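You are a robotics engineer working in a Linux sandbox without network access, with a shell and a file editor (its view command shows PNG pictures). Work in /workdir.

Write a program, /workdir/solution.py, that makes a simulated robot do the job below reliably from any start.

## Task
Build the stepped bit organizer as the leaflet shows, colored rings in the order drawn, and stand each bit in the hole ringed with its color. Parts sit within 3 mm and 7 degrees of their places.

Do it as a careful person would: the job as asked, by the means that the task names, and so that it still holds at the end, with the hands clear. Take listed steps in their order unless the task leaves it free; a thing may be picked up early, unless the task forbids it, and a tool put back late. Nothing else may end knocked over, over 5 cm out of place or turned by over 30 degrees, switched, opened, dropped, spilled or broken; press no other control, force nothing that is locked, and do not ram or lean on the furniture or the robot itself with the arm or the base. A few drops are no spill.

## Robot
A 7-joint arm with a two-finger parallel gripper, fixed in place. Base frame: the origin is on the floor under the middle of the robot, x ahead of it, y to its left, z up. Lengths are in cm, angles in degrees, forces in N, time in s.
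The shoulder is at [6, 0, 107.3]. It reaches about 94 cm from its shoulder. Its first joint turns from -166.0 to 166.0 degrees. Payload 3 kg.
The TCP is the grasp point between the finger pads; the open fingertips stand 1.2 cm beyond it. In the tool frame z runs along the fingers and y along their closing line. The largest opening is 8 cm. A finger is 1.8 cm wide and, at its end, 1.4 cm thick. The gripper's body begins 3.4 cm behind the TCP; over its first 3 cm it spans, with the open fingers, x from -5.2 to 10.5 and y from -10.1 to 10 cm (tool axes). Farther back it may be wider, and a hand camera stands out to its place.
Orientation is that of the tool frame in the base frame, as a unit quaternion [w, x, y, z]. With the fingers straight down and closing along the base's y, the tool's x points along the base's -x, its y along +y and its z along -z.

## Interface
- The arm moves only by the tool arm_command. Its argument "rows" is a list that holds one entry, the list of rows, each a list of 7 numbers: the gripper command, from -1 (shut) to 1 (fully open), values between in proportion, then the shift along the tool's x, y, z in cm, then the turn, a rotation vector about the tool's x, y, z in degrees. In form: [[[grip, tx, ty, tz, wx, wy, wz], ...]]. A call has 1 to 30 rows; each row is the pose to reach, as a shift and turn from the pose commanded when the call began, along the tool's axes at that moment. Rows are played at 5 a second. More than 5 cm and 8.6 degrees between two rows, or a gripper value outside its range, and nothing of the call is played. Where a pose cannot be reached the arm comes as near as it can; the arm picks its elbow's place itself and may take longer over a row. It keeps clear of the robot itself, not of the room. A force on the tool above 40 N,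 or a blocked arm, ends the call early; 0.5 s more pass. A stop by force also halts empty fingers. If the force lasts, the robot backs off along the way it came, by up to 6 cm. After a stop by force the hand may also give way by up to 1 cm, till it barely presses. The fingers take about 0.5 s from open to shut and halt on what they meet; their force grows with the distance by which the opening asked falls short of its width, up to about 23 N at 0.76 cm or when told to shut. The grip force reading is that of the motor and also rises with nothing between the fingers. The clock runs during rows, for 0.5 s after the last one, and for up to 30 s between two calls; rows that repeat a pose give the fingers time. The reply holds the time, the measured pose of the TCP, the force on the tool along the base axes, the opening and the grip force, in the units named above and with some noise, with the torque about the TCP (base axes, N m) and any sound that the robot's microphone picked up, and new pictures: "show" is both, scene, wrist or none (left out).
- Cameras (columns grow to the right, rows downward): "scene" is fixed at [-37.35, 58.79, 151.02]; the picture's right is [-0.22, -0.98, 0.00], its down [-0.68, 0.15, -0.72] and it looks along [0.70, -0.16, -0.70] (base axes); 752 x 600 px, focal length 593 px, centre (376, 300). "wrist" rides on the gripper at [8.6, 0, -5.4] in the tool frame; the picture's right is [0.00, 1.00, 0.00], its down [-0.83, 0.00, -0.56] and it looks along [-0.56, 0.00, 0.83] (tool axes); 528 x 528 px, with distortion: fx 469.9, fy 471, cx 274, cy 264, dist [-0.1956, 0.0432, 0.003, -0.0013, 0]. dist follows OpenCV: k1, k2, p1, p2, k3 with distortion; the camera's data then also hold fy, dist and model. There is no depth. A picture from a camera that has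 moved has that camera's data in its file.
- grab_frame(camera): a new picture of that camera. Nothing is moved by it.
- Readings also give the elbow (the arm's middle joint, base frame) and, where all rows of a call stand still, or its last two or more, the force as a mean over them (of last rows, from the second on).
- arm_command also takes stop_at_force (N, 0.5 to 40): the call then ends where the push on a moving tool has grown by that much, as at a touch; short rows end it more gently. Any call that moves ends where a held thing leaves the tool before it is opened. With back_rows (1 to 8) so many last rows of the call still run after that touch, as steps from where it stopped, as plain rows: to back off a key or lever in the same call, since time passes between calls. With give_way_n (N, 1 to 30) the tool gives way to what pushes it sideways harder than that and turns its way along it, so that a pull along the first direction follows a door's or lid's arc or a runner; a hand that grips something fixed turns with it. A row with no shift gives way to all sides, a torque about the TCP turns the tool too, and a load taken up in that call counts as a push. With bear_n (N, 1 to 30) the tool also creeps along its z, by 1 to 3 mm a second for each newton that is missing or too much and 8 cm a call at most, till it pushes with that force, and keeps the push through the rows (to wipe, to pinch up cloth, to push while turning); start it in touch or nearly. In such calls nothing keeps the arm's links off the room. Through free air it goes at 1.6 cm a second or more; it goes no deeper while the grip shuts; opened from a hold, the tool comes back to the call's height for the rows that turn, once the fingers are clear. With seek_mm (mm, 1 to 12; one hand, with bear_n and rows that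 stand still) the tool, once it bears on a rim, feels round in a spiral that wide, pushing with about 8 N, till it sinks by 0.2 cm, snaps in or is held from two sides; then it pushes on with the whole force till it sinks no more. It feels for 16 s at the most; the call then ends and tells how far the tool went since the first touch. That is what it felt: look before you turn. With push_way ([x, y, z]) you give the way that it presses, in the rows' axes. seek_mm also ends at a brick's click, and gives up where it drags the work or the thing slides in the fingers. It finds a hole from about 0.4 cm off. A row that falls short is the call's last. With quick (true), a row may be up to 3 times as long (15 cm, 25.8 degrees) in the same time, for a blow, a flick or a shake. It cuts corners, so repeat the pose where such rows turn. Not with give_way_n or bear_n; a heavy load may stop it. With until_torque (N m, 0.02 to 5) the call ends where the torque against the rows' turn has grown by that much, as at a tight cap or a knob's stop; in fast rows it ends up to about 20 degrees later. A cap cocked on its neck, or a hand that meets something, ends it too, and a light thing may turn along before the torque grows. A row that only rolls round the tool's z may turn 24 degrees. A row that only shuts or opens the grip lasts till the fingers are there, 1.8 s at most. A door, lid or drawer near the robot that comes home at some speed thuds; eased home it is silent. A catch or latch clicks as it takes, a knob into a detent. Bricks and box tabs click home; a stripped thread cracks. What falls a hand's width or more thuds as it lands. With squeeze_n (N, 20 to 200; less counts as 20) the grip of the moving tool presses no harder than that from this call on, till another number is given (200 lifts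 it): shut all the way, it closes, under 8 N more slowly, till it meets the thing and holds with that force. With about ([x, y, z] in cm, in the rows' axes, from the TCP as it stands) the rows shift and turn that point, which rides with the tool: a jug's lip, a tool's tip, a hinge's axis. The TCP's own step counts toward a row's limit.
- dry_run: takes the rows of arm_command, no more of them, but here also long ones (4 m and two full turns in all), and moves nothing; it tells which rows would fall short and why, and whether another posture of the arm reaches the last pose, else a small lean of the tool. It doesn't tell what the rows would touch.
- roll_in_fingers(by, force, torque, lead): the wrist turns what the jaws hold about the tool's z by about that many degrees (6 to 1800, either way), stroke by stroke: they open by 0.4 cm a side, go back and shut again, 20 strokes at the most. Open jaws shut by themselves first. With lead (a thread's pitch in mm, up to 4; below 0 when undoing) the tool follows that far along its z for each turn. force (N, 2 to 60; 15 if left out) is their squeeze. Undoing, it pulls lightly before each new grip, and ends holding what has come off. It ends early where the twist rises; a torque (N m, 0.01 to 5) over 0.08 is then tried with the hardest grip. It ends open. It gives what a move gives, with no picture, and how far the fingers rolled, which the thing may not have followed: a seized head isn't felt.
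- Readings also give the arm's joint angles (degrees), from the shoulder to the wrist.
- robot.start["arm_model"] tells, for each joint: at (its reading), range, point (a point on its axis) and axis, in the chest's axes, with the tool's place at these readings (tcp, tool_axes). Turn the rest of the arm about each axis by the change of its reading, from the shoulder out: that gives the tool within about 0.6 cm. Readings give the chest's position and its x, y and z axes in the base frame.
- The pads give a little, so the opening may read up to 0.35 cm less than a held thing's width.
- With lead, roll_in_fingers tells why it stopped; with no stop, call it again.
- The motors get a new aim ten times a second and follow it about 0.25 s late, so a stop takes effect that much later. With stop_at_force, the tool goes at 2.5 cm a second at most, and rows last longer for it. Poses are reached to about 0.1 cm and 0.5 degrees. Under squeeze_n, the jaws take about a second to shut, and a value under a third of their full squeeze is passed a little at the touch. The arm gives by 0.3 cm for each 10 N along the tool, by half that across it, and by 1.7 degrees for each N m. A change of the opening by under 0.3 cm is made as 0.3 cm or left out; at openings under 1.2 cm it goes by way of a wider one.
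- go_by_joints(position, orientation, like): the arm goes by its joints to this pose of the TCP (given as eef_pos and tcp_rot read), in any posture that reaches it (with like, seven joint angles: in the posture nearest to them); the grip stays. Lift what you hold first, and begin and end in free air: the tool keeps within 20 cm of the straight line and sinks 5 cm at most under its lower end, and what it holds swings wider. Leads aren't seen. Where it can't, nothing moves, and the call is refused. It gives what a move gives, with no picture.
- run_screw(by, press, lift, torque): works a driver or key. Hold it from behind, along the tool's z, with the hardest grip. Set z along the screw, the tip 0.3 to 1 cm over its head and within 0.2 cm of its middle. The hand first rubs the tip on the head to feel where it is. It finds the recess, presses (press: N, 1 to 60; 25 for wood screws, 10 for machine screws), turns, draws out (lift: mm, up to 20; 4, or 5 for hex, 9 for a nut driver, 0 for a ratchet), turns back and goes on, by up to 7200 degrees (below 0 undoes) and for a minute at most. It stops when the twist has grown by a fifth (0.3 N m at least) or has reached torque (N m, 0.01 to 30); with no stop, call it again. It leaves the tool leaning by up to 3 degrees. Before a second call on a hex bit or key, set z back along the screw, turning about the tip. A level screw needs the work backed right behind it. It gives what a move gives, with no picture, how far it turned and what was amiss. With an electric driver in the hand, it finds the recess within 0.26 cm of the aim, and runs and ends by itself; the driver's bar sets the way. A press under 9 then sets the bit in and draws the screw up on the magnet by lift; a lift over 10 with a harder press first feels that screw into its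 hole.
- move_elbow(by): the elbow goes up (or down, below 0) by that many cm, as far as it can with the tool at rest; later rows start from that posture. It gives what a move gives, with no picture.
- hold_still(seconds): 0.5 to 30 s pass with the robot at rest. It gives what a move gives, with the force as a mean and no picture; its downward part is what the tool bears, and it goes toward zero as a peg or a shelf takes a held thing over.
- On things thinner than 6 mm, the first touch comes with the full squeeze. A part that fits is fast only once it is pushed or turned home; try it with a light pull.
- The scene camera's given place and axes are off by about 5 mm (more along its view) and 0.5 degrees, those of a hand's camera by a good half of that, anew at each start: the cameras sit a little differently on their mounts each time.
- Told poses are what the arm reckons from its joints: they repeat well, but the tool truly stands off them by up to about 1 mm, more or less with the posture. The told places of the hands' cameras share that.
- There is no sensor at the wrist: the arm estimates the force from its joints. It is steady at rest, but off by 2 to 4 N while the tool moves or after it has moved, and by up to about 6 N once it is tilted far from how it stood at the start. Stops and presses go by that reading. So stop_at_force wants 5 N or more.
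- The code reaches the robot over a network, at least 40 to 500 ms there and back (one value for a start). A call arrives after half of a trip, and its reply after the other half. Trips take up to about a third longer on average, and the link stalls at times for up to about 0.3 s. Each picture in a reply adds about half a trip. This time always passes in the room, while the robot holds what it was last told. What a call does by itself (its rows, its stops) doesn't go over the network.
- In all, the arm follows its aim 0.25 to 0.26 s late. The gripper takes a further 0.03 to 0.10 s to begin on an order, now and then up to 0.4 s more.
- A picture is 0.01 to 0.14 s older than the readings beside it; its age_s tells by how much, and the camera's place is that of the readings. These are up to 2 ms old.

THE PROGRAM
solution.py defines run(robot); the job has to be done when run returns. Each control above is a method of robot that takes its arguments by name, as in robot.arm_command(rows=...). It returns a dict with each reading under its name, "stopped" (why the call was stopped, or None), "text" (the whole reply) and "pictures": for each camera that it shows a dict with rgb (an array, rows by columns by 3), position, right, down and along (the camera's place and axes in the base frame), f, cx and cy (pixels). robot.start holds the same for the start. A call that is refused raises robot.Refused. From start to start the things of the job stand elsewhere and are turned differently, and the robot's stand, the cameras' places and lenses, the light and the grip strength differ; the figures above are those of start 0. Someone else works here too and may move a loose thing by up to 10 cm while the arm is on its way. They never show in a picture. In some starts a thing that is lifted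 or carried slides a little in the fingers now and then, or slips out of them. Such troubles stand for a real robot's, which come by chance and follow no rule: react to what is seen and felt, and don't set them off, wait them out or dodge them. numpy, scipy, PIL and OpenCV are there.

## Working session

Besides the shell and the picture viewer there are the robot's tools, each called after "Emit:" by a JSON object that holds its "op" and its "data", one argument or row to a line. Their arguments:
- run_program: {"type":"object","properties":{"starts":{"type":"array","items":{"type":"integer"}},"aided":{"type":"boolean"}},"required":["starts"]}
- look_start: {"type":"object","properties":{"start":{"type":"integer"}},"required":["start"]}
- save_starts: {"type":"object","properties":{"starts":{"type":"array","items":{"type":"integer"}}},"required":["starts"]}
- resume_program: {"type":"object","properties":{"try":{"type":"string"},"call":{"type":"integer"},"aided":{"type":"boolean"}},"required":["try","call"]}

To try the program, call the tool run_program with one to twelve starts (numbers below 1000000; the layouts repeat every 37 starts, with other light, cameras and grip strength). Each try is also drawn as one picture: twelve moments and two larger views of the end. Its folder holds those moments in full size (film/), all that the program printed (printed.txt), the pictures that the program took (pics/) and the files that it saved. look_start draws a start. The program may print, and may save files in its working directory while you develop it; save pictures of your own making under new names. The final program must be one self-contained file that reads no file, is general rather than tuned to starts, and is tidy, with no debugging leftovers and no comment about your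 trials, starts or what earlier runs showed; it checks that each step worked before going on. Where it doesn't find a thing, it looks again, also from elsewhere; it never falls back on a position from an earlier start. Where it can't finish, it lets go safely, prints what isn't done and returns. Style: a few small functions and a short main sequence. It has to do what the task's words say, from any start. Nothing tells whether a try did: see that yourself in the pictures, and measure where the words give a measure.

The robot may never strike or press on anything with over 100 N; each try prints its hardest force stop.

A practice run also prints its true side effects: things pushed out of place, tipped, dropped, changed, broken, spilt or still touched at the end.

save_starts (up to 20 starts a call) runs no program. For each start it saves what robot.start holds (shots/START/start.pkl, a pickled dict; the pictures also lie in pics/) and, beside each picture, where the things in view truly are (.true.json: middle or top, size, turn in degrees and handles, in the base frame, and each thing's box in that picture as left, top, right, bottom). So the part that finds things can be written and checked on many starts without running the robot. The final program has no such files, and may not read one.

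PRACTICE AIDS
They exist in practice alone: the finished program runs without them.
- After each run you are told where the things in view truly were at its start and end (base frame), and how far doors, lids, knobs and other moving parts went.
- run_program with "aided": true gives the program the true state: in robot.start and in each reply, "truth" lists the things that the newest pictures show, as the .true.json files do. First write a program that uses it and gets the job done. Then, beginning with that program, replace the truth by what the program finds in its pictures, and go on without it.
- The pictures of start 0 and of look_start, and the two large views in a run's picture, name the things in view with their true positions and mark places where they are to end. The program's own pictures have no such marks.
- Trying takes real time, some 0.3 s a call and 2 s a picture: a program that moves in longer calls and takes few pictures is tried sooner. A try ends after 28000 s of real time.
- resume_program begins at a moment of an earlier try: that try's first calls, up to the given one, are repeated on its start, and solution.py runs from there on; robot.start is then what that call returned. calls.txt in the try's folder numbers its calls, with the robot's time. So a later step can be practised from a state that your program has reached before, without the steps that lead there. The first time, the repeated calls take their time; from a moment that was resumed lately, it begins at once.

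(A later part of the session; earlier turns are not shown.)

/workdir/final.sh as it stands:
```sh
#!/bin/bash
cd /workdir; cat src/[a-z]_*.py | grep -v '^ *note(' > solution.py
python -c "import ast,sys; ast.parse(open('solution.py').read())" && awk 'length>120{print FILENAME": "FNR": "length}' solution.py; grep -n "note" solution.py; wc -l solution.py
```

```bash
cd /workdir; ./final.sh; sed -n 1,440p solution.py
```

```text
1107:    """Looks where the part was last seen, then all over the bench; other lost parts are noted on the way."""
1500 solution.py
"""Builds the stepped bit organizer and stands each bit in the hole ringed with its colour.

Lengths are in cm and angles in degrees. A pose is a 4 x 4 matrix, in the robot's base frame unless
said otherwise. Every part is located by fitting the edges of its model to the hand camera's
pictures: before it is taken, while it is held and after it has been set down.
"""
from collections import namedtuple
from contextlib import suppress
from functools import cached_property
from itertools import combinations, islice, product

import cv2
import numpy as np
from numpy.linalg import inv, norm
from scipy.ndimage import gaussian_filter1d
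from scipy.optimize import least_squares, linear_sum_assignment
from scipy.spatial.transform import Rotation


# ------------------------------------------------------------------------------------------ poses

def shift(x=0.0, y=0.0, z=0.0):
    pose = np.eye(4)
    pose[:3, 3] = x, y, z
    return pose


def turn(x=0.0, y=0.0, z=0.0):
    pose = np.eye(4)
    pose[:3, :3] = cv2.Rodrigues(np.radians([x, y, z]))[0]
    return pose


def from_vector(vector):
    return shift(*vector[:3]) @ turn(*vector[3:6])


def to_vector(pose):
    return np.r_[pose[:3, 3], Rotation.from_matrix(pose[:3, :3]).as_rotvec(degrees=True)]


def apply(pose, points):
    return np.asarray(points, float) @ pose[:3, :3].T + pose[:3, 3]


def bearing(vector):
    return np.degrees(np.arctan2(vector[1], vector[0]))


def lean(pose):
    """The angle between the pose's z axis and the vertical."""
    return np.degrees(np.arccos(np.clip(pose[2, 2], -1, 1)))


def wrap(angle):
    return (angle + 180) % 360 - 180


def near(pose, other, distance, angle):
    difference = to_vector(inv(pose) @ other)
    return norm(difference[:3]) < distance and norm(difference[3:]) < angle


def circle(radius, count=12):
    angles = np.linspace(0, 2 * np.pi, count, endpoint=False)
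    return radius * np.c_[np.cos(angles), np.sin(angles), 0 * angles]


# ----------------------------------------------------------------------------------------- shapes

class Solid:
    """A box, or a cylinder about its z axis."""

    def __init__(self, pose, half, is_round=False):
        self.pose, self.half, self.is_round = pose, np.array(half, float), is_round
        self.inverse = inv(pose)
        extent = np.abs(pose[:3, :3]) @ self.half
        self.bounds = np.r_[pose[:3, 3] + extent, extent - pose[:3, 3]]

    def moved(self, pose):
        return Solid(pose @ self.pose, self.half, self.is_round)

    def distance(self, points):
        local = apply(self.inverse, points)
        beyond = np.abs(local) - self.half
        if self.is_round:
            beyond = np.c_[norm(local[:, :2], axis=1) - self.half[0], beyond[:, 2]]
        return norm(np.maximum(beyond, 0), axis=1) + np.minimum(beyond.max(1), 0)

    def hides(self, points, eye, margin):
        """Whether the solid, grown by the margin, stands between each point and the eye."""
        start = apply(self.inverse, eye)
        way = apply(self.inverse, points) - start + 1e-9
        half = self.half + margin
        ends = np.array([-half - start, half - start])[:, None] / way
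        enter, leave = ends.min(0).max(1), ends.max(0).min(1)
        if self.is_round:
            square = (way[:, :2] ** 2).sum(1)
            middle = -way[:, :2] @ start[:2] / square
            chord = np.sqrt(np.maximum(middle ** 2 - (start[:2] @ start[:2] - half[0] ** 2) / square, 0))
            enter, leave = np.maximum(enter, middle - chord), np.minimum(leave, middle + chord)
        return np.maximum(enter, 0) < np.minimum(leave, 1 - 4 * max(margin, 0) / norm(way, axis=1))

    def skin(self, step):
        """Points on the solid's surface."""
        points = np.array(list(product(*(np.linspace(-h, h, int(2 * h / step) + 2) for h in self.half))))
        points = points[(np.abs(points) >= self.half).any(1)]
        if self.is_round:
            points[:, :2] /= np.maximum(norm(points[:, :2], axis=1, keepdims=True) / self.half[0], 1)
        return apply(self.pose, points)


def clearance(points, solids):
    return min(solid.distance(points).min() for solid in solids)


def is_clear(points, solids, margin):
    """Whether all the points keep that distance from the solids."""
    overlaps = np.array([solid.bounds for solid in solids]) + np.r_[-points.min(0), points.max(0)] + margin
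    for k in np.flatnonzero((overlaps > 0).all(1)):
        if (solids[k].distance(points[points[:, 2] < solids[k].bounds[2] + margin]) < margin).any():
            return False
    return True


def box(x, y, z):
    return Solid(shift(*np.mean([x, y, z], 1)), np.ptp([x, y, z], axis=1) / 2)


def rod(radius, z, y=0.0):
    return Solid(shift(0, y, np.mean(z)), (radius, radius, np.ptp(z) / 2), True)


def solids_of(pieces):
    """The solids of (shape, pose) pieces."""
    return [solid.moved(pose) for shape, pose in pieces for solid in shape.solids]


def loop(corners):
    return list(zip(corners, np.roll(corners, 1, axis=0)))


def rectangle(x, y, z):
    return loop([(x[0], y[0], z), (x[1], y[0], z), (x[1], y[1], z), (x[0], y[1], z)])


def prism(x, section):
    """The edges of a section in y and z that is drawn out along x."""
    left, right = ([(end, y, z) for y, z in section] for end in x)
    return loop(left) + loop(right) + list(zip(left, right))


class Shape:
    """Solids, and the edges that show: lines, level circles (x, y, z, r) and the flanks of round
    pieces, which are given by their two rims."""

    def __init__(self, solids, lines=(), circles=(), flanks=()):
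        self.solids, self.lines, self.circles, self.flanks = solids, list(lines), circles, flanks

    def at(self, pose):
        return solids_of([(self, pose)])

    @cached_property
    def skin(self):
        return np.vstack([solid.skin(0.7) for solid in self.solids])

    def flank_lines(self, eye):
        for (x, y, z0, r0), (_, _, z1, r1) in self.flanks:
            across = eye[:2] - (x, y)
            cosine = (r0 + (r1 - r0) / (z1 - z0) * (eye[2] - z0)) / norm(across)
            for sign in (-1, 1) if abs(cosine) < 1 else ():
                angle = np.radians(bearing(across)) + sign * np.arccos(cosine)
                yield [(x + r * np.cos(angle), y + r * np.sin(angle), z) for z, r in ((z0, r0), (z1, r1))]

    def outline(self, eye):
        """Points on the edges that face the eye and the edges' directions, in the shape's frame."""
        points, tangents = [], []
        for a, b in np.array(self.lines + list(self.flank_lines(eye)), float):
            count = int(norm(b - a) / (0.01 * norm((a + b) / 2 - eye)))
            points.append(np.linspace(a, b, count + 2)[1:-1])
            tangents.append(np.tile((b - a) / norm(b - a), (count, 1)))
        for x, y, z, r in self.circles:
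            count = int(700 * r / norm(eye - (x, y, z)))
            spokes = circle(1, count if count > 5 else 0)
            points.append(spokes * r + (x, y, z))
            tangents.append(np.cross((0, 0, 1), spokes))
        points, tangents = np.vstack(points), np.vstack(tangents)
        shown = ~np.any([solid.hides(points, eye, -0.02) for solid in self.solids], axis=0)
        return points[shown], tangents[shown]


# ---------------------------------------------------------------------------------------- the kit

# The station's frame lies in the middle of the base's top: x runs to the right, y to the leaflet.
BASE_HEIGHT, MAT_Z, BENCH_Z = 77.4, -1.9, -3.4
SLOT_X, SLOT_DEPTH, STEP_LENGTH, STEP_RISE, PEG_HEIGHT = 11.9, 1.2, 4.6, 2.4, 1.2
RAIL_HALF, RAIL_HEIGHT, RING_RADIUS = (13.1, 1.6), 2.0, 1.2
HOLE_DEPTH, SHANK_RADIUS, SHANK_LENGTH, HEAD_MIDDLE = 1.6, 0.16, 3.3, 3.85
BLOCK_PLACE = shift(30, -3.25, 0.1)
BLOCK_HOLES = [shift(x, y, -HOLE_DEPTH) for x, y in product((-5, 0, 5), (-8.25, -2.75, 2.75, 8.25))]

# The leaflet's rails from the front to the back: the rings' pitch and their colours from the left.
LEAFLET = {"five hole rail": (4.4, ("pink", "green", "orange", "blue", "grey")),
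           "four hole rail": (5.2, ("brown", "black", "red", "purple")),
           "three hole rail": (6.4, ("white", "yellow", "teal"))}

# Each head's profile as (height over the tip, radius).
HEADS = {"pink": ((3.3, 0.8), (4.23, 0.8), (5.5, 0.2)),
         "green": ((3.3, 0.65), (5.1, 0.65)),
         "orange": ((3.3, 0.7), (4.72, 0.7), (5.5, 0.2)),
         "blue": ((3.3, 0.95), (4.2, 0.95)),
         "grey": ((3.3, 0.5), (3.7, 0.8), (4.7, 0.8)),
         "brown": ((3.3, 0.75), (4.9, 0.75)),
         "black": ((3.3, 0.65), (4.7, 0.65)),
         "red": ((3.3, 1.1), (4.3, 1.1)),
         "purple": ((3.3, 0.9), (3.5, 1.1), (4.3, 1.1), (4.5, 0.9)),
         "white": ((3.3, 1.0), (4.6, 1.0)),
         "yellow": ((3.3, 1.0), (3.5, 1.2), (4.2, 1.2), (4.4, 1.0)),
         "teal": ((3.3, 0.65), (4.52, 0.65), (5.7, 0.2))}

# Colours against the pale wood, as logarithms: of the green light, of red to green and of blue to green.
COLOURS = {"pink": (-0.8, 0.65, 0.85), "green": (-0.2, -1.45, -0.15), "orange": (-0.9, 0.85, -0.55),
           "blue": (-0.7, -1.1, 1.8), "grey": (-0.2, -0.4, 0.7), "brown": (-1.2, 0.2, 0.35),
           "black": (-1.5, -0.4, 0.7), "red": (-1.2, 1.35, 0.55), "purple": (-0.9, 0.1, 1.8),
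           "white": (0.8, -0.4, 0.6), "yellow": (0.6, -0.1, -1.3), "teal": (-0.8, -1.55, 0.55),
           "wood": (0, 0, 0), "mat": (-1.4, -0.85, 0.5), "bench": (-0.9, 0.1, 0.05)}


def slab_shape(half, depth, marks=(), circles=()):
    """A box under its frame's origin, with further lines and circles on it."""
    x, y = (-half[0], half[0]), (-half[1], half[1])
    edges = prism(x, [(y[0], 0), (y[1], 0), (y[1], -depth), (y[0], -depth)])
    return Shape([box(x, y, (-depth, 0))], edges + list(marks), circles)


def side_shape():
    """A stepped side over the middle of its foot; the steps rise along y."""
    ends, tops = STEP_LENGTH * (np.arange(4) - 1.5), STEP_RISE * np.arange(1, 4)
    section = [(ends[0], 0)] + [(ends[i + k], tops[i]) for i in range(3) for k in (0, 1)] + [(ends[3], 0)]
    solids = [box((-0.6, 0.6), (ends[i], ends[3]), (0, tops[i])) for i in range(3)]
    solids += [rod(0.29, (top, top + PEG_HEIGHT), end + STEP_LENGTH / 2) for end, top in zip(ends, tops)]
    return Shape(solids, prism((-0.585, 0.585), section))


def ring_places(rail):
    pitch, colours = LEAFLET[rail]
    return {colour: pitch * (i - (len(colours) - 1) / 2) for i, colour in enumerate(colours)}


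def rail_shape(rail):
    circles = [(x, 0, 0, r) for x in ring_places(rail).values() for r in (RING_RADIUS, 0.36)]
    return slab_shape(RAIL_HALF, RAIL_HEIGHT, circles=circles)


def bit_shape(colour):
    """A bit that stands on the tip of its shank. The tip's small rim counts sixfold, since the aim
    depends on it; a cone meets its cylinder without a visible edge."""
    rims = [(0, 0, z, r) for z, r in HEADS[colour]]
    shank = [(0, 0, z, SHANK_RADIUS) for z in (0, SHANK_LENGTH)]
    flanks = [shank] + list(zip(rims, rims[1:]))
    slices = [np.linspace(a, b, 2 + int(abs(a[3] - b[3]) / 0.25)) for a, b in flanks]
    solids = [rod(min(a[3], b[3]), (a[2], b[2])) for ends in slices for a, b in zip(ends, ends[1:])]
    return Shape(solids, circles=shank[:1] * 6 + (rims[::2] if len(rims) == 3 else rims), flanks=flanks)


BASE = slab_shape((13.8, 8.2), 1.8, [line for x in (-SLOT_X, SLOT_X)
                                     for line in rectangle((x - 0.64, x + 0.64), (-6.95, 6.95), 0)])
BLOCK = slab_shape((7.5, 10.75), 2.0)
MAT = box((-40, 40), (-19, 13), (BENCH_Z, MAT_Z))
FURNITURE = [MAT, box((-70, 70), (-22, 33), (BENCH_Z - 8, BENCH_Z)), box((-99, 99), (31, 40), (BENCH_Z, 60)),
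             box((-23, 23), (-0.5, 1), (0, 33)).moved(shift(0, 13, BENCH_Z) @ turn(x=-33))]
HEADROOM = box((-70, 70), (-22, 33), (BENCH_Z, 0.3))

# The hand, in the tool's frame.
FINGERS_DOWN = turn(y=180)
CAMERA_MOUNT = shift(8.62, 0, -5.42) @ turn(y=-34.22) @ turn(z=90)
HAND_BODY = [box((-2.1, 2.1), (-10.1, 10.1), (-10, -3.5)), box((-5.2, -2.1), (-1.5, 1.5), (-8.5, -4.3)),
             box((-1.5, 1.5), (-1.5, 1.5), (-2.6, 0)).moved(CAMERA_MOUNT), box((-4.5, 4.5), (-4.5, 4.5), (-16, -10))]
BODY_SKIN = np.vstack([solid.skin(0.8) for solid in HAND_BODY] + [box((-8, 8), (-8, 8), (-28, -16)).skin(3)])
FINGER = [box((-0.9, 0.9), (0, 1.4), (-0.8, 1.2)), box((-1, 1), (0.8, 2.1), (-2.0, -0.8)),
          box((-1.1, 1.1), (0, 2.7), (-3.6, -2.0))]
FINGER_SKIN = np.vstack([solid.skin(0.4) for solid in FINGER])


def finger_poses(opening):
    return [turn(z=angle) @ shift(y=opening / 2) for angle in (0, 180)]


def finger_skin(opening):
    return np.vstack([apply(pose, FINGER_SKIN) for pose in finger_poses(opening)])


# ------------------------------------------------------------------------------------------ parts

class Grip:
    """The tool's pose on a part, the part's width there and a cost. A makeshift grip only serves to move
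    the part to the mat; it comes with the pose that it settles into as the pads turn the part."""

    def __init__(self, pose, width, cost, settled=None):
        self.pose, self.width, self.cost = pose, width, cost
        self.is_makeshift, self.settled = settled is not None, pose if settled is None else settled


# Where a part is put, how far it sinks in there, and the (shape, pose) pairs that the camera aims by.
Place = namedtuple("Place", "pose entry marks", defaults=[0, ()])


def variants(pose, width, cost, pitches, settled=None):
    """A grip with the camera to either side, and pitched about the closing line."""
    hands = [(FINGERS_DOWN @ turn(z=flip) @ turn(y=pitch), abs(pitch) / 20) for flip in (0, 180) for pitch in pitches]
    return [Grip(pose @ hand, width, cost + more, None if settled is None else settled @ hand) for hand, more in hands]


class Part:
    """A loose part with its goal on the base. While its pose is None, `lost` tells where to look first.

    misses: the points at which the fingers have shut on nothing when they went for it
    entry, hover, play: how far it sinks into its place, how high it waits over it and how far it may be off
    aside: where the hand stands to see the place beside the held part
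    lies, attitudes: how it may be found lying, and how it may be set down to be taken anew
    """
    proof, sides, spins, rings = 0.5, (-40, 40), [np.eye(4)], ()
    rest_spots = [shift(x, y, MAT_Z) @ turn(z=angle + flip) for flip in (0, 180)
                  for x, y, angle in ((-34, -5, 90), (-22, -14, 0), (-8, -14, 0), (8, -14, 0), (22, -14, 0))]

    def __init__(self, name, shape, goal):
        self.name, self.shape, self.goal = name, shape, goal
        self.pose, self.lost, self.done, self.misses = None, None, False, []

    def lose(self, pose):
        self.pose, self.lost, self.done = None, pose, False

    def swatches(self, pose):
        """Coloured patches, each as its colour, a circle of points on it, and points on plain wood beside it."""
        return []

    def settled(self, pose):
        """The measured pose, refined by what is known of how the part rests."""
        return pose

    def miss(self, pose, wanted):
        """How far the part's key points lie from where they are wanted, at the most, along each axis."""
        return np.abs(apply(inv(wanted) @ pose, self.key_points) - self.key_points).max(0)

    def grounded(self, attitude):
        """The pose in that attitude that stands on the origin."""
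        points = apply(attitude, self.shape.skin)
        return shift(*-(points.min(0) + points.max(0))[:2] / 2, -points[:, 2].min()) @ attitude


class Side(Part):
    entry, hover, play, aside = SLOT_DEPTH, 0.35, 0.06, shift(4.5, 2.5, -1.5)
    key_points, spread = np.array([(0, -6.9, 0), (0, 6.9, 0)]), (0.1, 0.1, 0.05, 0.3, 0.5, 0.3)
    sight, level, wide_spread = 40, MAT_Z, (0.6, 0.6, 0.6, 4, 4, 4)
    lies, attitudes = [turn(y=angle) for angle in (0, 62, -62, 90, -90, 35, -35)], [turn(z=90)]
    grips = variants(shift(0, 3.6, 5.8) @ turn(z=90), 1.2, 0, (0, 15, -15, 30))

    def __init__(self, name, sign):
        super().__init__(name, side_shape(), shift(sign * SLOT_X, 0, -SLOT_DEPTH))
        self.parking = shift(sign * 18.5, -3, -3)

    def makeshifts(self, station):
        """Grips across the top step of a side that lies flat."""
        for sign, (angle, lift) in product((-1, 1), ((15, 0), (30, 0.3), (42, 0.5), (42, 1.05), (52, 1.05))):
            pose = shift(sign * lift, 4.6, 6.4) @ turn(y=sign * angle)
            yield from variants(pose, STEP_LENGTH, lift, [0], pose)


class Rail(Part):
    entry, hover, play, aside = PEG_HEIGHT, 0.4, 0.1, shift(6, 3.5, -4)
    key_points, spread = np.array([(x, 0, -RAIL_HEIGHT) for x in (-SLOT_X, SLOT_X)]), (0.3, 0.3, 0.3, 4, 1, 1)
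    sight, level, wide_spread = 48, MAT_Z - 0.5, (0.5, 0.5, 0.6, 6, 2, 1.5)
    lies = [turn(x=angle) for angle in (0, 28, -28, 90, -90, 180)]
    attitudes = [turn(x=angle) for angle in (0, 46, -46)]
    faces = [shift(z=-1) @ turn(x=90 * k) @ shift(z=(1.0, 1.6)[k % 2]) for k in range(4)]
    grips = [grip for x in (0, 3, -3, 6, -6)
             for grip in variants(shift(x, 0, -0.35), 3.2, abs(x) / 3, (0, 15, -15, 30))]

    def __init__(self, name, step):
        height = STEP_RISE * (step + 1) - SLOT_DEPTH + RAIL_HEIGHT
        super().__init__(name, rail_shape(name), shift(0, STEP_LENGTH * (step - 1), height))
        self.rings = [(colour, rod(RING_RADIUS, (0, 0.01)).moved(shift(x))) for colour, x in ring_places(name).items()]
        self.was_set_back = False

    def makeshifts(self, station):
        """Grips on any face, also shallow and slanted ones."""
        slants = [*product((0, 12, -12, 22, -22), (0.1, 0.5)), (0, 0.87)]
        for (k, face), x, (roll, z) in product(enumerate(self.faces), (0, 4, -4, 8, -8), slants):
            pose, width = face @ shift(x, 0, z), (3.2, 2.0)[k % 2] + abs(roll) / 45
            yield from variants(pose @ turn(x=roll), width, abs(x) / 3 + abs(roll) / 4 + 9 * z, (0, 15, -15, 30), pose)

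    def swatches(self, pose):
        beside = np.vstack([circle(0.3, 6) + (x, 0, 0) for x in (-1.7, 1.7)])
        return [("wood" if k else colour, *(apply(pose @ face @ shift(x), points) for points in (circle(0.75), beside)))
                for k, face in enumerate(self.faces) for colour, x in ring_places(self.name).items()]


class Bit(Part):
    entry, hover, play, aside = HOLE_DEPTH, 0.85, 0.15, shift(2, 0, -6)
    key_points, spread = np.zeros((1, 3)), (0.12, 0.12, 0.02, 1.0, 1.0, 0.01)
    sight, sides, proof, wide_spread = 26, (-30, 20, 70), 0.42, (0.3, 0.3, 0.3, 9, 9, 0.01)
    spins = [turn(z=angle) for angle in range(0, 360, 15)]
    lies = [turn(z=heading) @ turn(y=-tilt) for tilt, step in ((90, 24), (120, 30), (60, 36), (150, 60), (20, 60))
            for heading in range(0, 360, step)] + [turn(y=180)]
    attitudes = [turn(y=-tilt) for tilt in (90, 102, 115, 180)]
    rest_spots = [shift(x, -6, MAT_Z) @ turn(z=angle) for x in (-27, -34) for angle in (105, 30)]

    def __init__(self, colour, rail):
        self.colour, self.rail, self.hole = colour, rail, shift(ring_places(rail.name)[colour], 0, -HOLE_DEPTH)
        super().__init__(colour + " bit", bit_shape(colour), rail.goal @ self.hole)
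        heights, radii = np.transpose(HEADS[colour][::-1])
        self.crown = circle(0.45) + (0, 0, np.interp(0.45, radii[:2], heights[:2]) if radii[0] < 0.45 else heights[0])
        head, width = shift(z=HEAD_MIDDLE), 2 * max(radii)
        self.grips = [Grip(head @ FINGERS_DOWN @ turn(y=pitch) @ shift(z=-0.35), width, abs(pitch) / 10)
                      for pitch in (0, -8, -15, 12, 20, 28, 36, 42, 48)]
        self.grips += [Grip(head @ FINGERS_DOWN @ turn(y=pitch) @ shift(z=-back), width, 5 + 4 * back)
                       for pitch in (60, 66, 72) for back in (0.35, 0.6, 0.8, 0.95, 1.07)]

    def makeshifts(self, station):
        """Grips from above and all round on a fallen bit; the jaws straddle whatever of it lies between them."""
        head, skin = apply(self.pose, (0, 0, HEAD_MIDDLE)), apply(self.pose, self.shape.skin)
        for heading, pitch, aside, depth in product(bearing(station[:, 0]) + np.arange(0, 360, 15),
                                                    (0, 15, -15, 30, -30, 45), (0, 0.5, -0.5), (0.5, 0.3, 0.12)):
            hand = shift(*head) @ turn(z=heading) @ shift(aside) @ turn(y=pitch) @ FINGERS_DOWN
            hand[2, 3] += head[2] - depth - apply(hand, FINGER_SKIN)[:, 2].min()
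            x, y, z = apply(inv(hand), skin).T
            between = y[(np.abs(x) < 1.2) & (z < 1.5)]
            pose = inv(self.pose) @ hand @ shift(y=(between.min() + between.max()) / 2)
            skew = abs(np.sin(2 * np.arcsin(np.clip(pose[2, 1], -1, 1))))
            yield Grip(pose, np.ptp(between), 3 * skew + np.ptp(between) / 4 + 3 * abs(aside) - 6 * depth, pose)

    def settled(self, pose):
        """A bit that lies about level rests on the flank of its head, with the shank a degree up."""
        head, error = shift(*apply(pose, (0, 0, HEAD_MIDDLE))), 91 - lean(pose)
        return head @ turn(*error * np.cross((0, 0, 1), pose[:3, 2])) @ inv(head) @ pose if abs(error) < 6 else pose

    def swatches(self, pose):
        wood = circle(1.42) + (0, 0, HOLE_DEPTH + 0.03)
        return [(self.colour, apply(pose, self.crown), apply(pose, wood))] if lean(pose) < 10 else []
```

```bash
cd /workdir; sed -n 440,870p solution.py
```

```text
# ----------------------------------------------------------------------------------------- vision

class View:
    """One picture, with the pose of its camera and what the hand hides in it."""

    def __init__(self, picture):
        self.light = (picture["rgb"].astype(np.float32) / 255) ** 2.2
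        self.size = np.array(self.light.shape[1::-1])
        self.focal = np.array([picture["f"], picture.get("fy", picture["f"])])
        self.centre = np.array([picture["cx"], picture["cy"]])
        self.lens = picture.get("dist", np.zeros(5))
        axes = np.array([picture["right"], picture["down"], picture["along"]]).T
        self.pose = shift(*picture["position"])
        self.pose[:3, :3] = Rotation.from_matrix(axes).as_matrix()
        self.hand, self.fingers = None, []

    def mount_on(self, hand_position, mount, gap):
        """Takes the hand's turn from the camera's finer reading, then puts the camera on its true mount."""
        self.hand = self.pose @ inv(CAMERA_MOUNT)
        self.hand[:3, 3] = hand_position
        self.pose = self.hand @ mount
        self.fingers = [solid.moved(self.hand @ pose) for pose in finger_poses(gap) for solid in FINGER]
        return self

    def pixels(self, local):
        """Where points of the camera's frame appear."""
        flat = np.clip(local[..., :2] / np.maximum(local[..., 2:], 1e-3), -1.2, 1.2)
        k1, k2, p1, p2, k3 = self.lens
        square = (flat ** 2).sum(-1, keepdims=True)
        gain = 1 + square * (k1 + square * (k2 + square * k3)) + 2 * flat @ [[p2], [p1]]
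        return (flat * gain + square * [p2, p1]) * self.focal + self.centre

    def project(self, points):
        return self.pixels(apply(inv(self.pose), points))

    def shows(self, points, others=(), margin=0.05):
        pixels = self.project(points)
        shown = ((pixels > 5) & (pixels < self.size - 6)).all(1)
        for solid in [*others, *self.fingers]:
            shown &= ~solid.hides(points, self.pose[:3, 3], margin)
        return shown

    @staticmethod
    def read(image, pixels):
        rows = pixels.astype(np.float32).reshape(len(pixels), -1, 2)
        values = cv2.remap(image, rows, None, cv2.INTER_LINEAR, borderMode=cv2.BORDER_REPLICATE)
        return values.reshape(pixels.shape[:-1] + image.shape[2:])

    @cached_property
    def tones(self):
        return np.log(cv2.GaussianBlur(self.light, (0, 0), 1.2) + 0.003)

    @cached_property
    def colours(self):
        return self.tones @ np.float32([[0, 1, 0], [1, -1, -1], [0, 0, 1]])

    def colour_at(self, points, others=()):
        """The median colour of the points, or None where most of them are hidden."""
        shown = self.shows(points, others, margin=-0.02)
        if shown.mean() > 0.5:
            return np.median(self.read(self.colours, self.project(points[shown])), axis=0)

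    @cached_property
    def edge_maps(self):
        """How clear an edge is at each pixel, for eight directions of its normal."""
        dy, dx = np.gradient(self.tones, axis=(0, 1))
        slopes = np.array([norm(dx * np.cos(a) + dy * np.sin(a), axis=2) for a in np.arange(8) * np.pi / 8])
        slopes = np.maximum(slopes - np.roll(slopes, 4, axis=0), 0)
        return np.array([cv2.GaussianBlur(s ** 2 / (s ** 2 + 0.08 ** 2), (0, 0), 1.0) for s in slopes])

    def edge_offsets(self, pixels, normals, reach):
        """The distance along each normal to the best edge within reach, and a weight for it."""
        across, along = np.arange(-reach - 3, reach + 3.1, 0.5), np.arange(-2, 3)
        grid = (pixels[:, None, None] + across[:, None, None] * normals[:, None, None]
                + along[:, None] * (normals[:, ::-1] * (1, -1))[:, None, None])
        profiles = self.read(self.light, grid).mean(2)
        slope = norm(gaussian_filter1d(profiles, 1.6, axis=1, order=1), axis=2)
        slope /= profiles.mean((1, 2))[:, None] + 0.005
        peaks = (slope >= np.roll(slope, 1, 1)) & (slope > np.roll(slope, -1, 1)) & (np.abs(across) <= reach)
        best = np.argmax(slope * peaks * np.exp(-(across / reach) ** 2), axis=1)
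        rows = np.arange(len(best))
        before, top, after = (slope[rows, (best + k) % len(across)] for k in (-1, 0, 1))
        offsets = across[best] + 0.25 * (before - after) / np.minimum(before - 2 * top + after, -1e-9)
        weights = peaks[rows, best] * top ** 2 / (top ** 2 + 0.05 ** 2)
        return np.clip(offsets, -reach, reach), weights


class Trace:
    """The visible edge points of a (shape, pose) piece in a view, and how they move with the unknowns.
    seat(view, x) takes points from the base frame, where the piece is expected, to the camera's."""

    def __init__(self, piece, view, seat, x, others):
        (shape, pose), local = piece, seat(view, x)
        points, tangents = shape.outline(inv(local @ pose)[:3, 3])
        points, tangents = apply(pose, points), tangents @ pose[:3, :3].T
        shown = view.shows(apply(view.pose @ local, points), others)
        points, tangents = points[shown], tangents[shown]
        self.view, self.pixels = view, view.pixels(apply(local, points))
        ahead = view.pixels(apply(local, points + 0.01 * tangents)) - self.pixels
        self.normals = ahead[:, ::-1] * (1, -1) / (norm(ahead, axis=1)[:, None] + 1e-12)
        self.motion = np.array([view.pixels(apply(seat(view, x + 1e-3 * unit), points)) - self.pixels
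                                for unit in np.eye(len(x))]) / 1e-3

    def clarity(self, changes):
        """The summed clarity of the picture's edges under the trace, for many changes of the unknowns."""
        moved = np.clip(np.rint(self.pixels + np.tensordot(changes, self.motion, 1)), 0, self.view.size - 1)
        columns, rows = np.moveaxis(moved.astype(int), -1, 0)
        direction = np.rint(np.arctan2(self.normals[:, 1], self.normals[:, 0]) * 8 / np.pi).astype(int) % 8
        return self.view.edge_maps[direction, rows, columns].sum(1)

    def misses(self, reach):
        offsets, weights = self.view.edge_offsets(self.pixels, self.normals, reach)
        return np.c_[(self.motion * self.normals).sum(2).T, offsets, weights]


def vote(traces, spread):
    """Draws changes of the unknowns at random and closes in on the one that covers most edges."""
    random, count = np.random.default_rng(0), sum(len(trace.pixels) for trace in traces)
    changes = np.zeros((1, len(spread)))
    for scale, keep in ((1, 60), (0.35, 30), (0.15, 10), (0.06, 1)):
        changes = np.r_[changes, np.resize(changes, (2000, len(spread)))
                        + scale * spread * random.normal(size=(2000, len(spread)))]
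        score = sum(trace.clarity(changes) for trace in traces) / count
        changes = changes[np.argsort(0.002 * ((changes / spread) ** 2).sum(1) - score)[:keep]]
    return changes[0]


def align(pieces, views, seat, spread, others=(), wide=True):
    """The unknowns, of the given prior spread, that lay the edges of the (shape, pose) pieces on those
    of the pictures, and the share of their visible edges that the pictures then confirm."""
    spread = np.array(spread, float)
    x = np.zeros(len(spread))
    screens = [[*others, *solids_of(pieces[:k] + pieces[k + 1:])] for k in range(len(pieces))]
    for reach in [None, 5, 3, 2, 2] if wide else [3, 2]:
        traces = [Trace(piece, view, seat, x, screen) for view in views for piece, screen in zip(pieces, screens)]
        traces = [trace for trace in traces if len(trace.pixels)]
        if sum(len(trace.pixels) for trace in traces) < 12:
            return 0 * x, 0.0
        if reach is None:
            x = vote(traces, spread)
            continue
        table = np.vstack([trace.misses(reach) for trace in traces])
        slopes, offsets, weights, change = table[:, :-2], table[:, -2], table[:, -1], 0 * x
        for _ in range(8):
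            trust = 0.2 * weights / (1 + ((offsets - slopes @ change) / (0.25 * reach)) ** 2)
            change = np.linalg.solve(slopes.T * trust @ slopes + np.diag(spread ** -2),
                                     slopes.T @ (trust * offsets) - x / spread ** 2)
        x = x + change
    return x, np.mean(weights * (np.abs(offsets - slopes @ change) < 0.8))


def fit_together(pieces, views, spread, pivot, others=(), wide=True):
    """The motion that brings the pieces to where they are seen; the spread is along and about the pivot."""
    back = inv(pivot)
    x, support = align(pieces, views, lambda view, x: inv(view.pose) @ pivot @ from_vector(x) @ back,
                       spread, others, wide)
    return pivot @ from_vector(x) @ back, support


def fit(shape, pose, views, spread, others=(), pivot=None, wide=True):
    motion, support = fit_together([(shape, pose)], views, spread, pose if pivot is None else pivot, others, wide)
    return motion @ pose, support


def colour_distance(difference, colour):
    """How far a colour against the wood is from the named one; glare makes that paler or deeper."""
    seen, named = difference * (0.4, 1, 1), np.multiply(COLOURS[colour], (0.4, 1, 1))
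    return norm(seen - np.multiply.outer(np.clip(seen @ named / (named @ named + 1e-9), 0.8, 1.6), named), axis=-1)


def colours_agree(part, pose, views, others, facing):
    """How well the patches that face the camera have their colours, from 0 to 1; plain wood proves less."""
    scores, solids = [], part.shape.at(pose) + others
    for view, (colour, patch, wood) in product(views, part.swatches(pose)):
        normal, sight = np.cross(*(patch[[3, 6]] - patch[0])), view.pose[:3, 3] - patch[0]
        patch, wood = view.colour_at(patch, others), view.colour_at(wood, solids)
        if patch is not None and wood is not None and normal @ sight > facing * norm(normal) * norm(sight):
            scores.append((np.exp(-(colour_distance(patch - wood, colour) / 0.8) ** 4), 1 + 3 * (colour != "wood")))
    if not scores:
        return 0.85
    values, weights = np.transpose(scores)
    return np.average(values, weights=weights) * (1.0 if weights.max() > 1 else 0.85)


def plan_grid(half, step):
    """Level points round the origin, as rows along y and columns along x."""
    x, y = np.meshgrid(*(step * np.arange(-int(h / step), int(h / step) + 1) for h in half))
    return np.dstack([x, y, 0 * x])


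def match(view, image, middle, radius, step, pattern, angles, others=()):
    """The level poses at which pattern(pose) matches the image as seen from above, the best first."""
    points = apply(middle, plan_grid((radius, radius), step))
    plan = View.read(image, view.project(points))
    hidden = ~view.shows(points.reshape(-1, 3), others).reshape(points.shape[:2])
    if hidden.all():
        return []
    plan[hidden] = np.median(plan[~hidden], axis=0)
    plan += np.random.default_rng(0).normal(0, 0.03, plan.shape).astype(np.float32)
    centre, found = len(plan) // 2, []
    for angle in angles:
        turned = cv2.warpAffine(plan, cv2.getRotationMatrix2D((centre, centre), float(angle), 1), plan.shape[:2],
                                borderMode=cv2.BORDER_REPLICATE)
        template = pattern(middle @ turn(z=angle)).astype(np.float32)
        scores = cv2.matchTemplate(turned, template, cv2.TM_CCOEFF_NORMED)
        for _ in range(3):
            _, score, _, corner = cv2.minMaxLoc(scores)
            x, y = step * (np.array(corner) + np.array(template.shape[1::-1]) // 2 - centre)
            found.append((score, middle @ turn(z=angle) @ shift(x, y)))
            cv2.circle(scores, corner, min(template.shape[:2]) // 2, 0, -1)
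    return [pose for score, pose in sorted(found, key=lambda entry: -entry[0]) if score > 0.33]


def spot_station(view):
    """The station's rough pose, from the pattern of the green mat with the base and the block on it."""
    points = plan_grid((46, 22), 1.0) + (0, -1, MAT_Z - 0.1)
    flat, raised = points.reshape(-1, 3), points.reshape(-1, 3) + (0, 0, 1)
    covered = np.min([solid.distance(raised) for solid in BASE.solids + BLOCK.at(BLOCK_PLACE)], axis=0) < 0
    pattern = ((MAT.distance(flat) < 0) & ~covered).reshape(points.shape[:2])
    green = view.tones @ np.float32([-0.5, 1, -0.5])
    green = np.clip(green - np.median(green), 0, 0.4)
    found = match(view, green, shift(45, 10, BASE_HEIGHT - 1), 110, 1.0, lambda _: pattern, np.arange(-180, 30, 1.5))
    return found[0] @ shift(0, 1, 1) if found else None


def spot_part(part, attitude, view, ground, others):
    """Rough poses of the part, lying in that attitude somewhere round the given pose of the ground."""
    resting = part.grounded(attitude)
    size = np.ptp(apply(resting, part.shape.skin), axis=0)
    step, resting = 0.12 + max(size) / 150, shift(z=-size[2] / 2) @ resting
    points = plan_grid(size[:2] / 2 + 0.5 + size[2] / 3, step)

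    def pattern(pose):
        eye = apply(inv(pose @ resting), view.pose[:3, 3])
        behind = apply(inv(resting), points.reshape(-1, 3)) * 2 - eye
        colours = np.tile(np.mean([COLOURS["mat"], COLOURS["bench"]], axis=0), (len(behind), 1))
        for colour, solid in [("wood", solid) for solid in part.shape.solids] + list(part.rings) * int(eye[2] > 0):
            colours[solid.hides(behind, eye, 0)] = COLOURS[colour]
        return cv2.GaussianBlur(colours.reshape(points.shape), (0, 0), 1.0)

    kept = []
    for pose in match(view, view.colours, ground @ shift(z=size[2] / 2), 120 * step, step, pattern,
                      np.arange(0, 360, 75 / max(size)), others):
        if len(kept) < 2 and not any(near(pose, other, 2.5, 15) for other in kept):
            kept.append(pose)
    return [pose @ resting for pose in kept]


def spot_colour(colour, views, point, mat, others, height):
    """Points round the given one, at most that high over the other things, at which the views agree on
    a blob of that colour; the best first. The points on the mat give the white balance."""
    level = plan_grid((14, 14), 0.35).reshape(-1, 3) + (*point[:2], BASE_HEIGHT)
    points = np.vstack([level + (0, 0, z) for z in np.arange(BENCH_Z + 0.6, 9.5, 0.4)])
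    scores = []
    for view in views:
        shown = mat[view.shows(mat, others)]
        wood = np.median(view.read(view.colours, view.project(shown)), axis=0) - COLOURS["mat"] if len(shown) else 0
        alike = np.exp(-(colour_distance(view.colours - wood, colour) / 0.5) ** 2).astype(np.float32)
        blobs = np.maximum(cv2.GaussianBlur(alike, (0, 0), 5) - cv2.GaussianBlur(alike, (0, 0), 18), 0)
        scores.append(view.read(blobs, view.project(points).reshape(-1, len(level), 2)).ravel() * view.shows(points))
    scores = sum(one * other for one, other in combinations(scores, 2))
    spots = []
    for spot in points[np.argsort(-scores)[:min((scores > 0.05).sum(), 1500)]]:
        if all(norm(spot - other) > 2 for other in spots) and 0.1 < clearance(spot[None], others) < height:
            spots.append(spot)
    return spots[:6]


def spot_rings(rail, views, point, mat, others):
    """Rough poses of a rail that may lie aslant or on top of something, from pairs of its rings."""
    rings = [(x, spot) for colour, x in ring_places(rail.name).items()
             for spot in spot_colour(colour, views, point, mat, others, 7)]
    for (x0, left), (x1, right) in sorted(combinations(rings, 2), key=lambda pair: pair[0][0] - pair[1][0]):
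        way = right - left
        if x1 > x0 and abs(norm(way) - (x1 - x0)) < 0.6:
            slope = np.degrees(np.arcsin(way[2] / norm(way)))
            yield shift(*(left + right) / 2) @ turn(z=bearing(way)) @ turn(y=-slope) @ shift(-(x0 + x1) / 2)


def confirm(part, guess, views, spread, others, facing=0.3):
    """How well the pictures confirm the part at about the guessed pose, from 0 to 1, and its fitted pose."""
    middle = guess @ shift(*part.shape.skin.mean(0))
    fits = [fit(part.shape, guess, views, spread, others, middle, wide) for wide in (True, False)]
    pose, support = max(fits, key=lambda entry: entry[1])
    return support * colours_agree(part, pose, views, others, facing), pose


# -------------------------------------------------------------------------------------------- arm

class Setback(Exception):
    """A step has not worked."""


class Blocked(Setback):
    """A part is not found, or cannot be taken as it lies."""


class Arm:
    """The robot's arm. Rows count from the pose last commanded, so that pose is kept as the aim."""

    def __init__(self, robot):
        self.robot, self.reply = robot, robot.start
        self.aim, self.opening, self.mount = self.pose, 8.0, CAMERA_MOUNT
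        self.shoulder = np.add(robot.start["chest position"], robot.start["arm_model"]["point"][1])

    @property
    def pose(self):
        pose = shift(*self.reply["eef_pos"])
        pose[:3, :3] = Rotation.from_quat(np.roll(self.reply["tcp_rot"], -1)).as_matrix()
        return pose

    @property
    def gap(self):
        return self.reply["finger_gap"]

    @property
    def is_empty(self):
        return self.gap < 0.1

    @property
    def sag(self):
        """How far the elbow stands to the side of the upright plane through the shoulder and the wrist."""
        across = turn(z=self.outward(apply(self.pose, (0, 0, -20.7))))[:3, 1]
        return abs(across @ (self.reply["elbow"] - self.shoulder))

    def outward(self, point):
        return bearing(point - self.shoulder)

    def twist(self, pose):
        """About the last joint's angle at that pose."""
        return wrap(self.outward(pose[:3, 3]) - bearing(pose[:3, 1]) + 135) - 45

    def stretch(self, pose):
        """About how far the wrist is from the shoulder at that pose."""
        flange = apply(pose, (0, 0, -20.7)) - self.shoulder
        along = flange @ pose[:3, 2]
        return np.hypot(along, np.sqrt(flange @ flange - along ** 2) - 8.8)

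    def may_reach(self, pose):
        return 22 < self.stretch(pose) < 71.2 and -196 < self.twist(pose) < 106

    def raised(self, pose, height):
        """The pose at that height at least, drawn in towards the shoulder as far as the reach demands."""
        inward = turn(z=self.outward(pose[:3, 3]))[:3, 0] * -0.5
        poses = (shift(*k * inward[:2], max(height - pose[2, 3], 0)) @ pose for k in range(20))
        return next(filter(self.may_reach, poses), shift(z=max(height - pose[2, 3], 0)) @ pose)

    def line(self, start, end, step=3.0, angle=7.0):
        """Poses along a straight move, with the hand turning the way that its last joint allows."""
        spin = wrap(self.outward(end[:3, 3]) - self.outward(start[:3, 3])) + self.twist(start) - self.twist(end)
        tilt, way = to_vector(inv(turn(z=spin) @ start) @ end)[3:], end[:3, 3] - start[:3, 3]
        count = int(max(norm(way) / step, (abs(spin) + norm(tilt)) / angle)) + 1
        poses = [turn(z=share * spin) @ start @ turn(*share * tilt) for share in np.arange(1, count + 1) / count]
        for i, pose in enumerate(poses):
            pose[:3, 3] = start[:3, 3] + way * (i + 1) / count
        return poses

    def row(self, pose, opening):
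        return [float(np.clip(opening / 4 - 1, -1, 1)), *to_vector(inv(self.aim) @ pose).tolist()]

    def reaches(self, waypoints):
        legs = [self.line(start, end, 15, 36) for start, end in zip([self.aim, *waypoints], waypoints)]
        rows = np.array([self.row(pose, self.opening) for leg in legs for pose in leg])
        for before, rotation in zip(rows[:, 4:], rows[1:, 4:]):
            other_way = rotation * (1 - 360 / (norm(rotation) + 1e-9))
            if norm(other_way - before) < norm(rotation - before):
                rotation[:] = other_way
        return "would fall short" not in self.robot.dry_run(rows=[rows.tolist()])

    def play(self, poses, **options):
        """Runs through the poses and tells why they were stopped, if they were."""
        for first in range(0, len(poses), 22):
            batch = poses[first:first + 22]
            self.reply = self.robot.arm_command(rows=[[self.row(pose, self.opening) for pose in batch]], **options)
            self.aim = batch[-1]
            if self.reply["stopped"] or not near(self.aim, self.pose, 1.0, 3):
                self.aim = shift(*(self.pose - self.aim)[:3, 3]) @ self.aim
                if not near(self.aim, self.pose, 1.0, 0.7):
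                    self.aim = self.pose
                return self.reply["stopped"] or "the arm fell short"

    def move(self, *waypoints, step=3.0):
        legs = [self.line(start, end, step) for start, end in zip([self.aim, *waypoints], waypoints)]
        if reason := self.play([pose for leg in legs for pose in leg + leg[-1:] * (len(leg) > 1)]):
            raise Setback(reason)

    def feel(self, pose, force):
        """Moves gently towards the pose, as far as nothing pushes back with that force."""
        self.play(self.line(self.aim, pose, 0.4), stop_at_force=force)

    def wiggle(self, centre, radius):
        """Presses lightly, circles and twists about the centre, so that a part on a rim finds its way in."""
        poses = []
        for i in range(1, 22):
            size = min(i / 10, 1) * (i < 20)
            step = turn(z=75 * i) @ shift(size * radius, 0, -0.14) @ turn(z=size * 0.5 * np.sin(1.9 * i) - 75 * i)
            poses.append(centre @ step @ inv(centre) @ self.aim)
        self.play(poses, stop_at_force=14)

    def grip(self, *openings, yielding=False):
        """Runs the fingers through the openings; a yielding hand centres itself on what they meet."""
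        options = {"give_way_n": 8} if yielding else {}
        self.reply = self.robot.arm_command(rows=[[self.row(self.aim, opening) for opening in openings]], **options)
        self.opening = openings[-1]
        if yielding or self.reply["stopped"]:
            self.aim = self.pose

    def lift_elbow(self):
        """Over many moves the elbow creeps to one side, which costs reach."""
        if self.sag > 9:
            with suppress(self.robot.Refused):
                self.reply = self.robot.move_elbow(by=40)

    def look(self):
        """A picture from the hand, once it has settled; the pose read then also corrects the aim."""
        self.reply = self.robot.arm_command(rows=[[self.row(self.aim, self.opening)] * 2], show="wrist")
        view = View(self.reply["pictures"]["wrist"]).mount_on(self.reply["eef_pos"], self.mount, self.gap)
        share = 0.3 if near(self.aim, view.hand, 0.2, 0.7) else 1.0
        self.aim = self.aim @ from_vector(share * to_vector(inv(self.aim) @ view.hand))
        return view

    def viewpoints(self, point, distance, side, elevation):
        """Poses from which the camera faces the point, lower and lower; side counts from straight outward."""
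        for angle in range(elevation, 29, -4):
            camera = turn(z=self.outward(point) + side + 90) @ turn(x=90 + angle) @ shift(z=-distance)
            yield shift(*point) @ camera @ inv(self.mount)


# -------------------------------------------------------------------------------------- the bench
```

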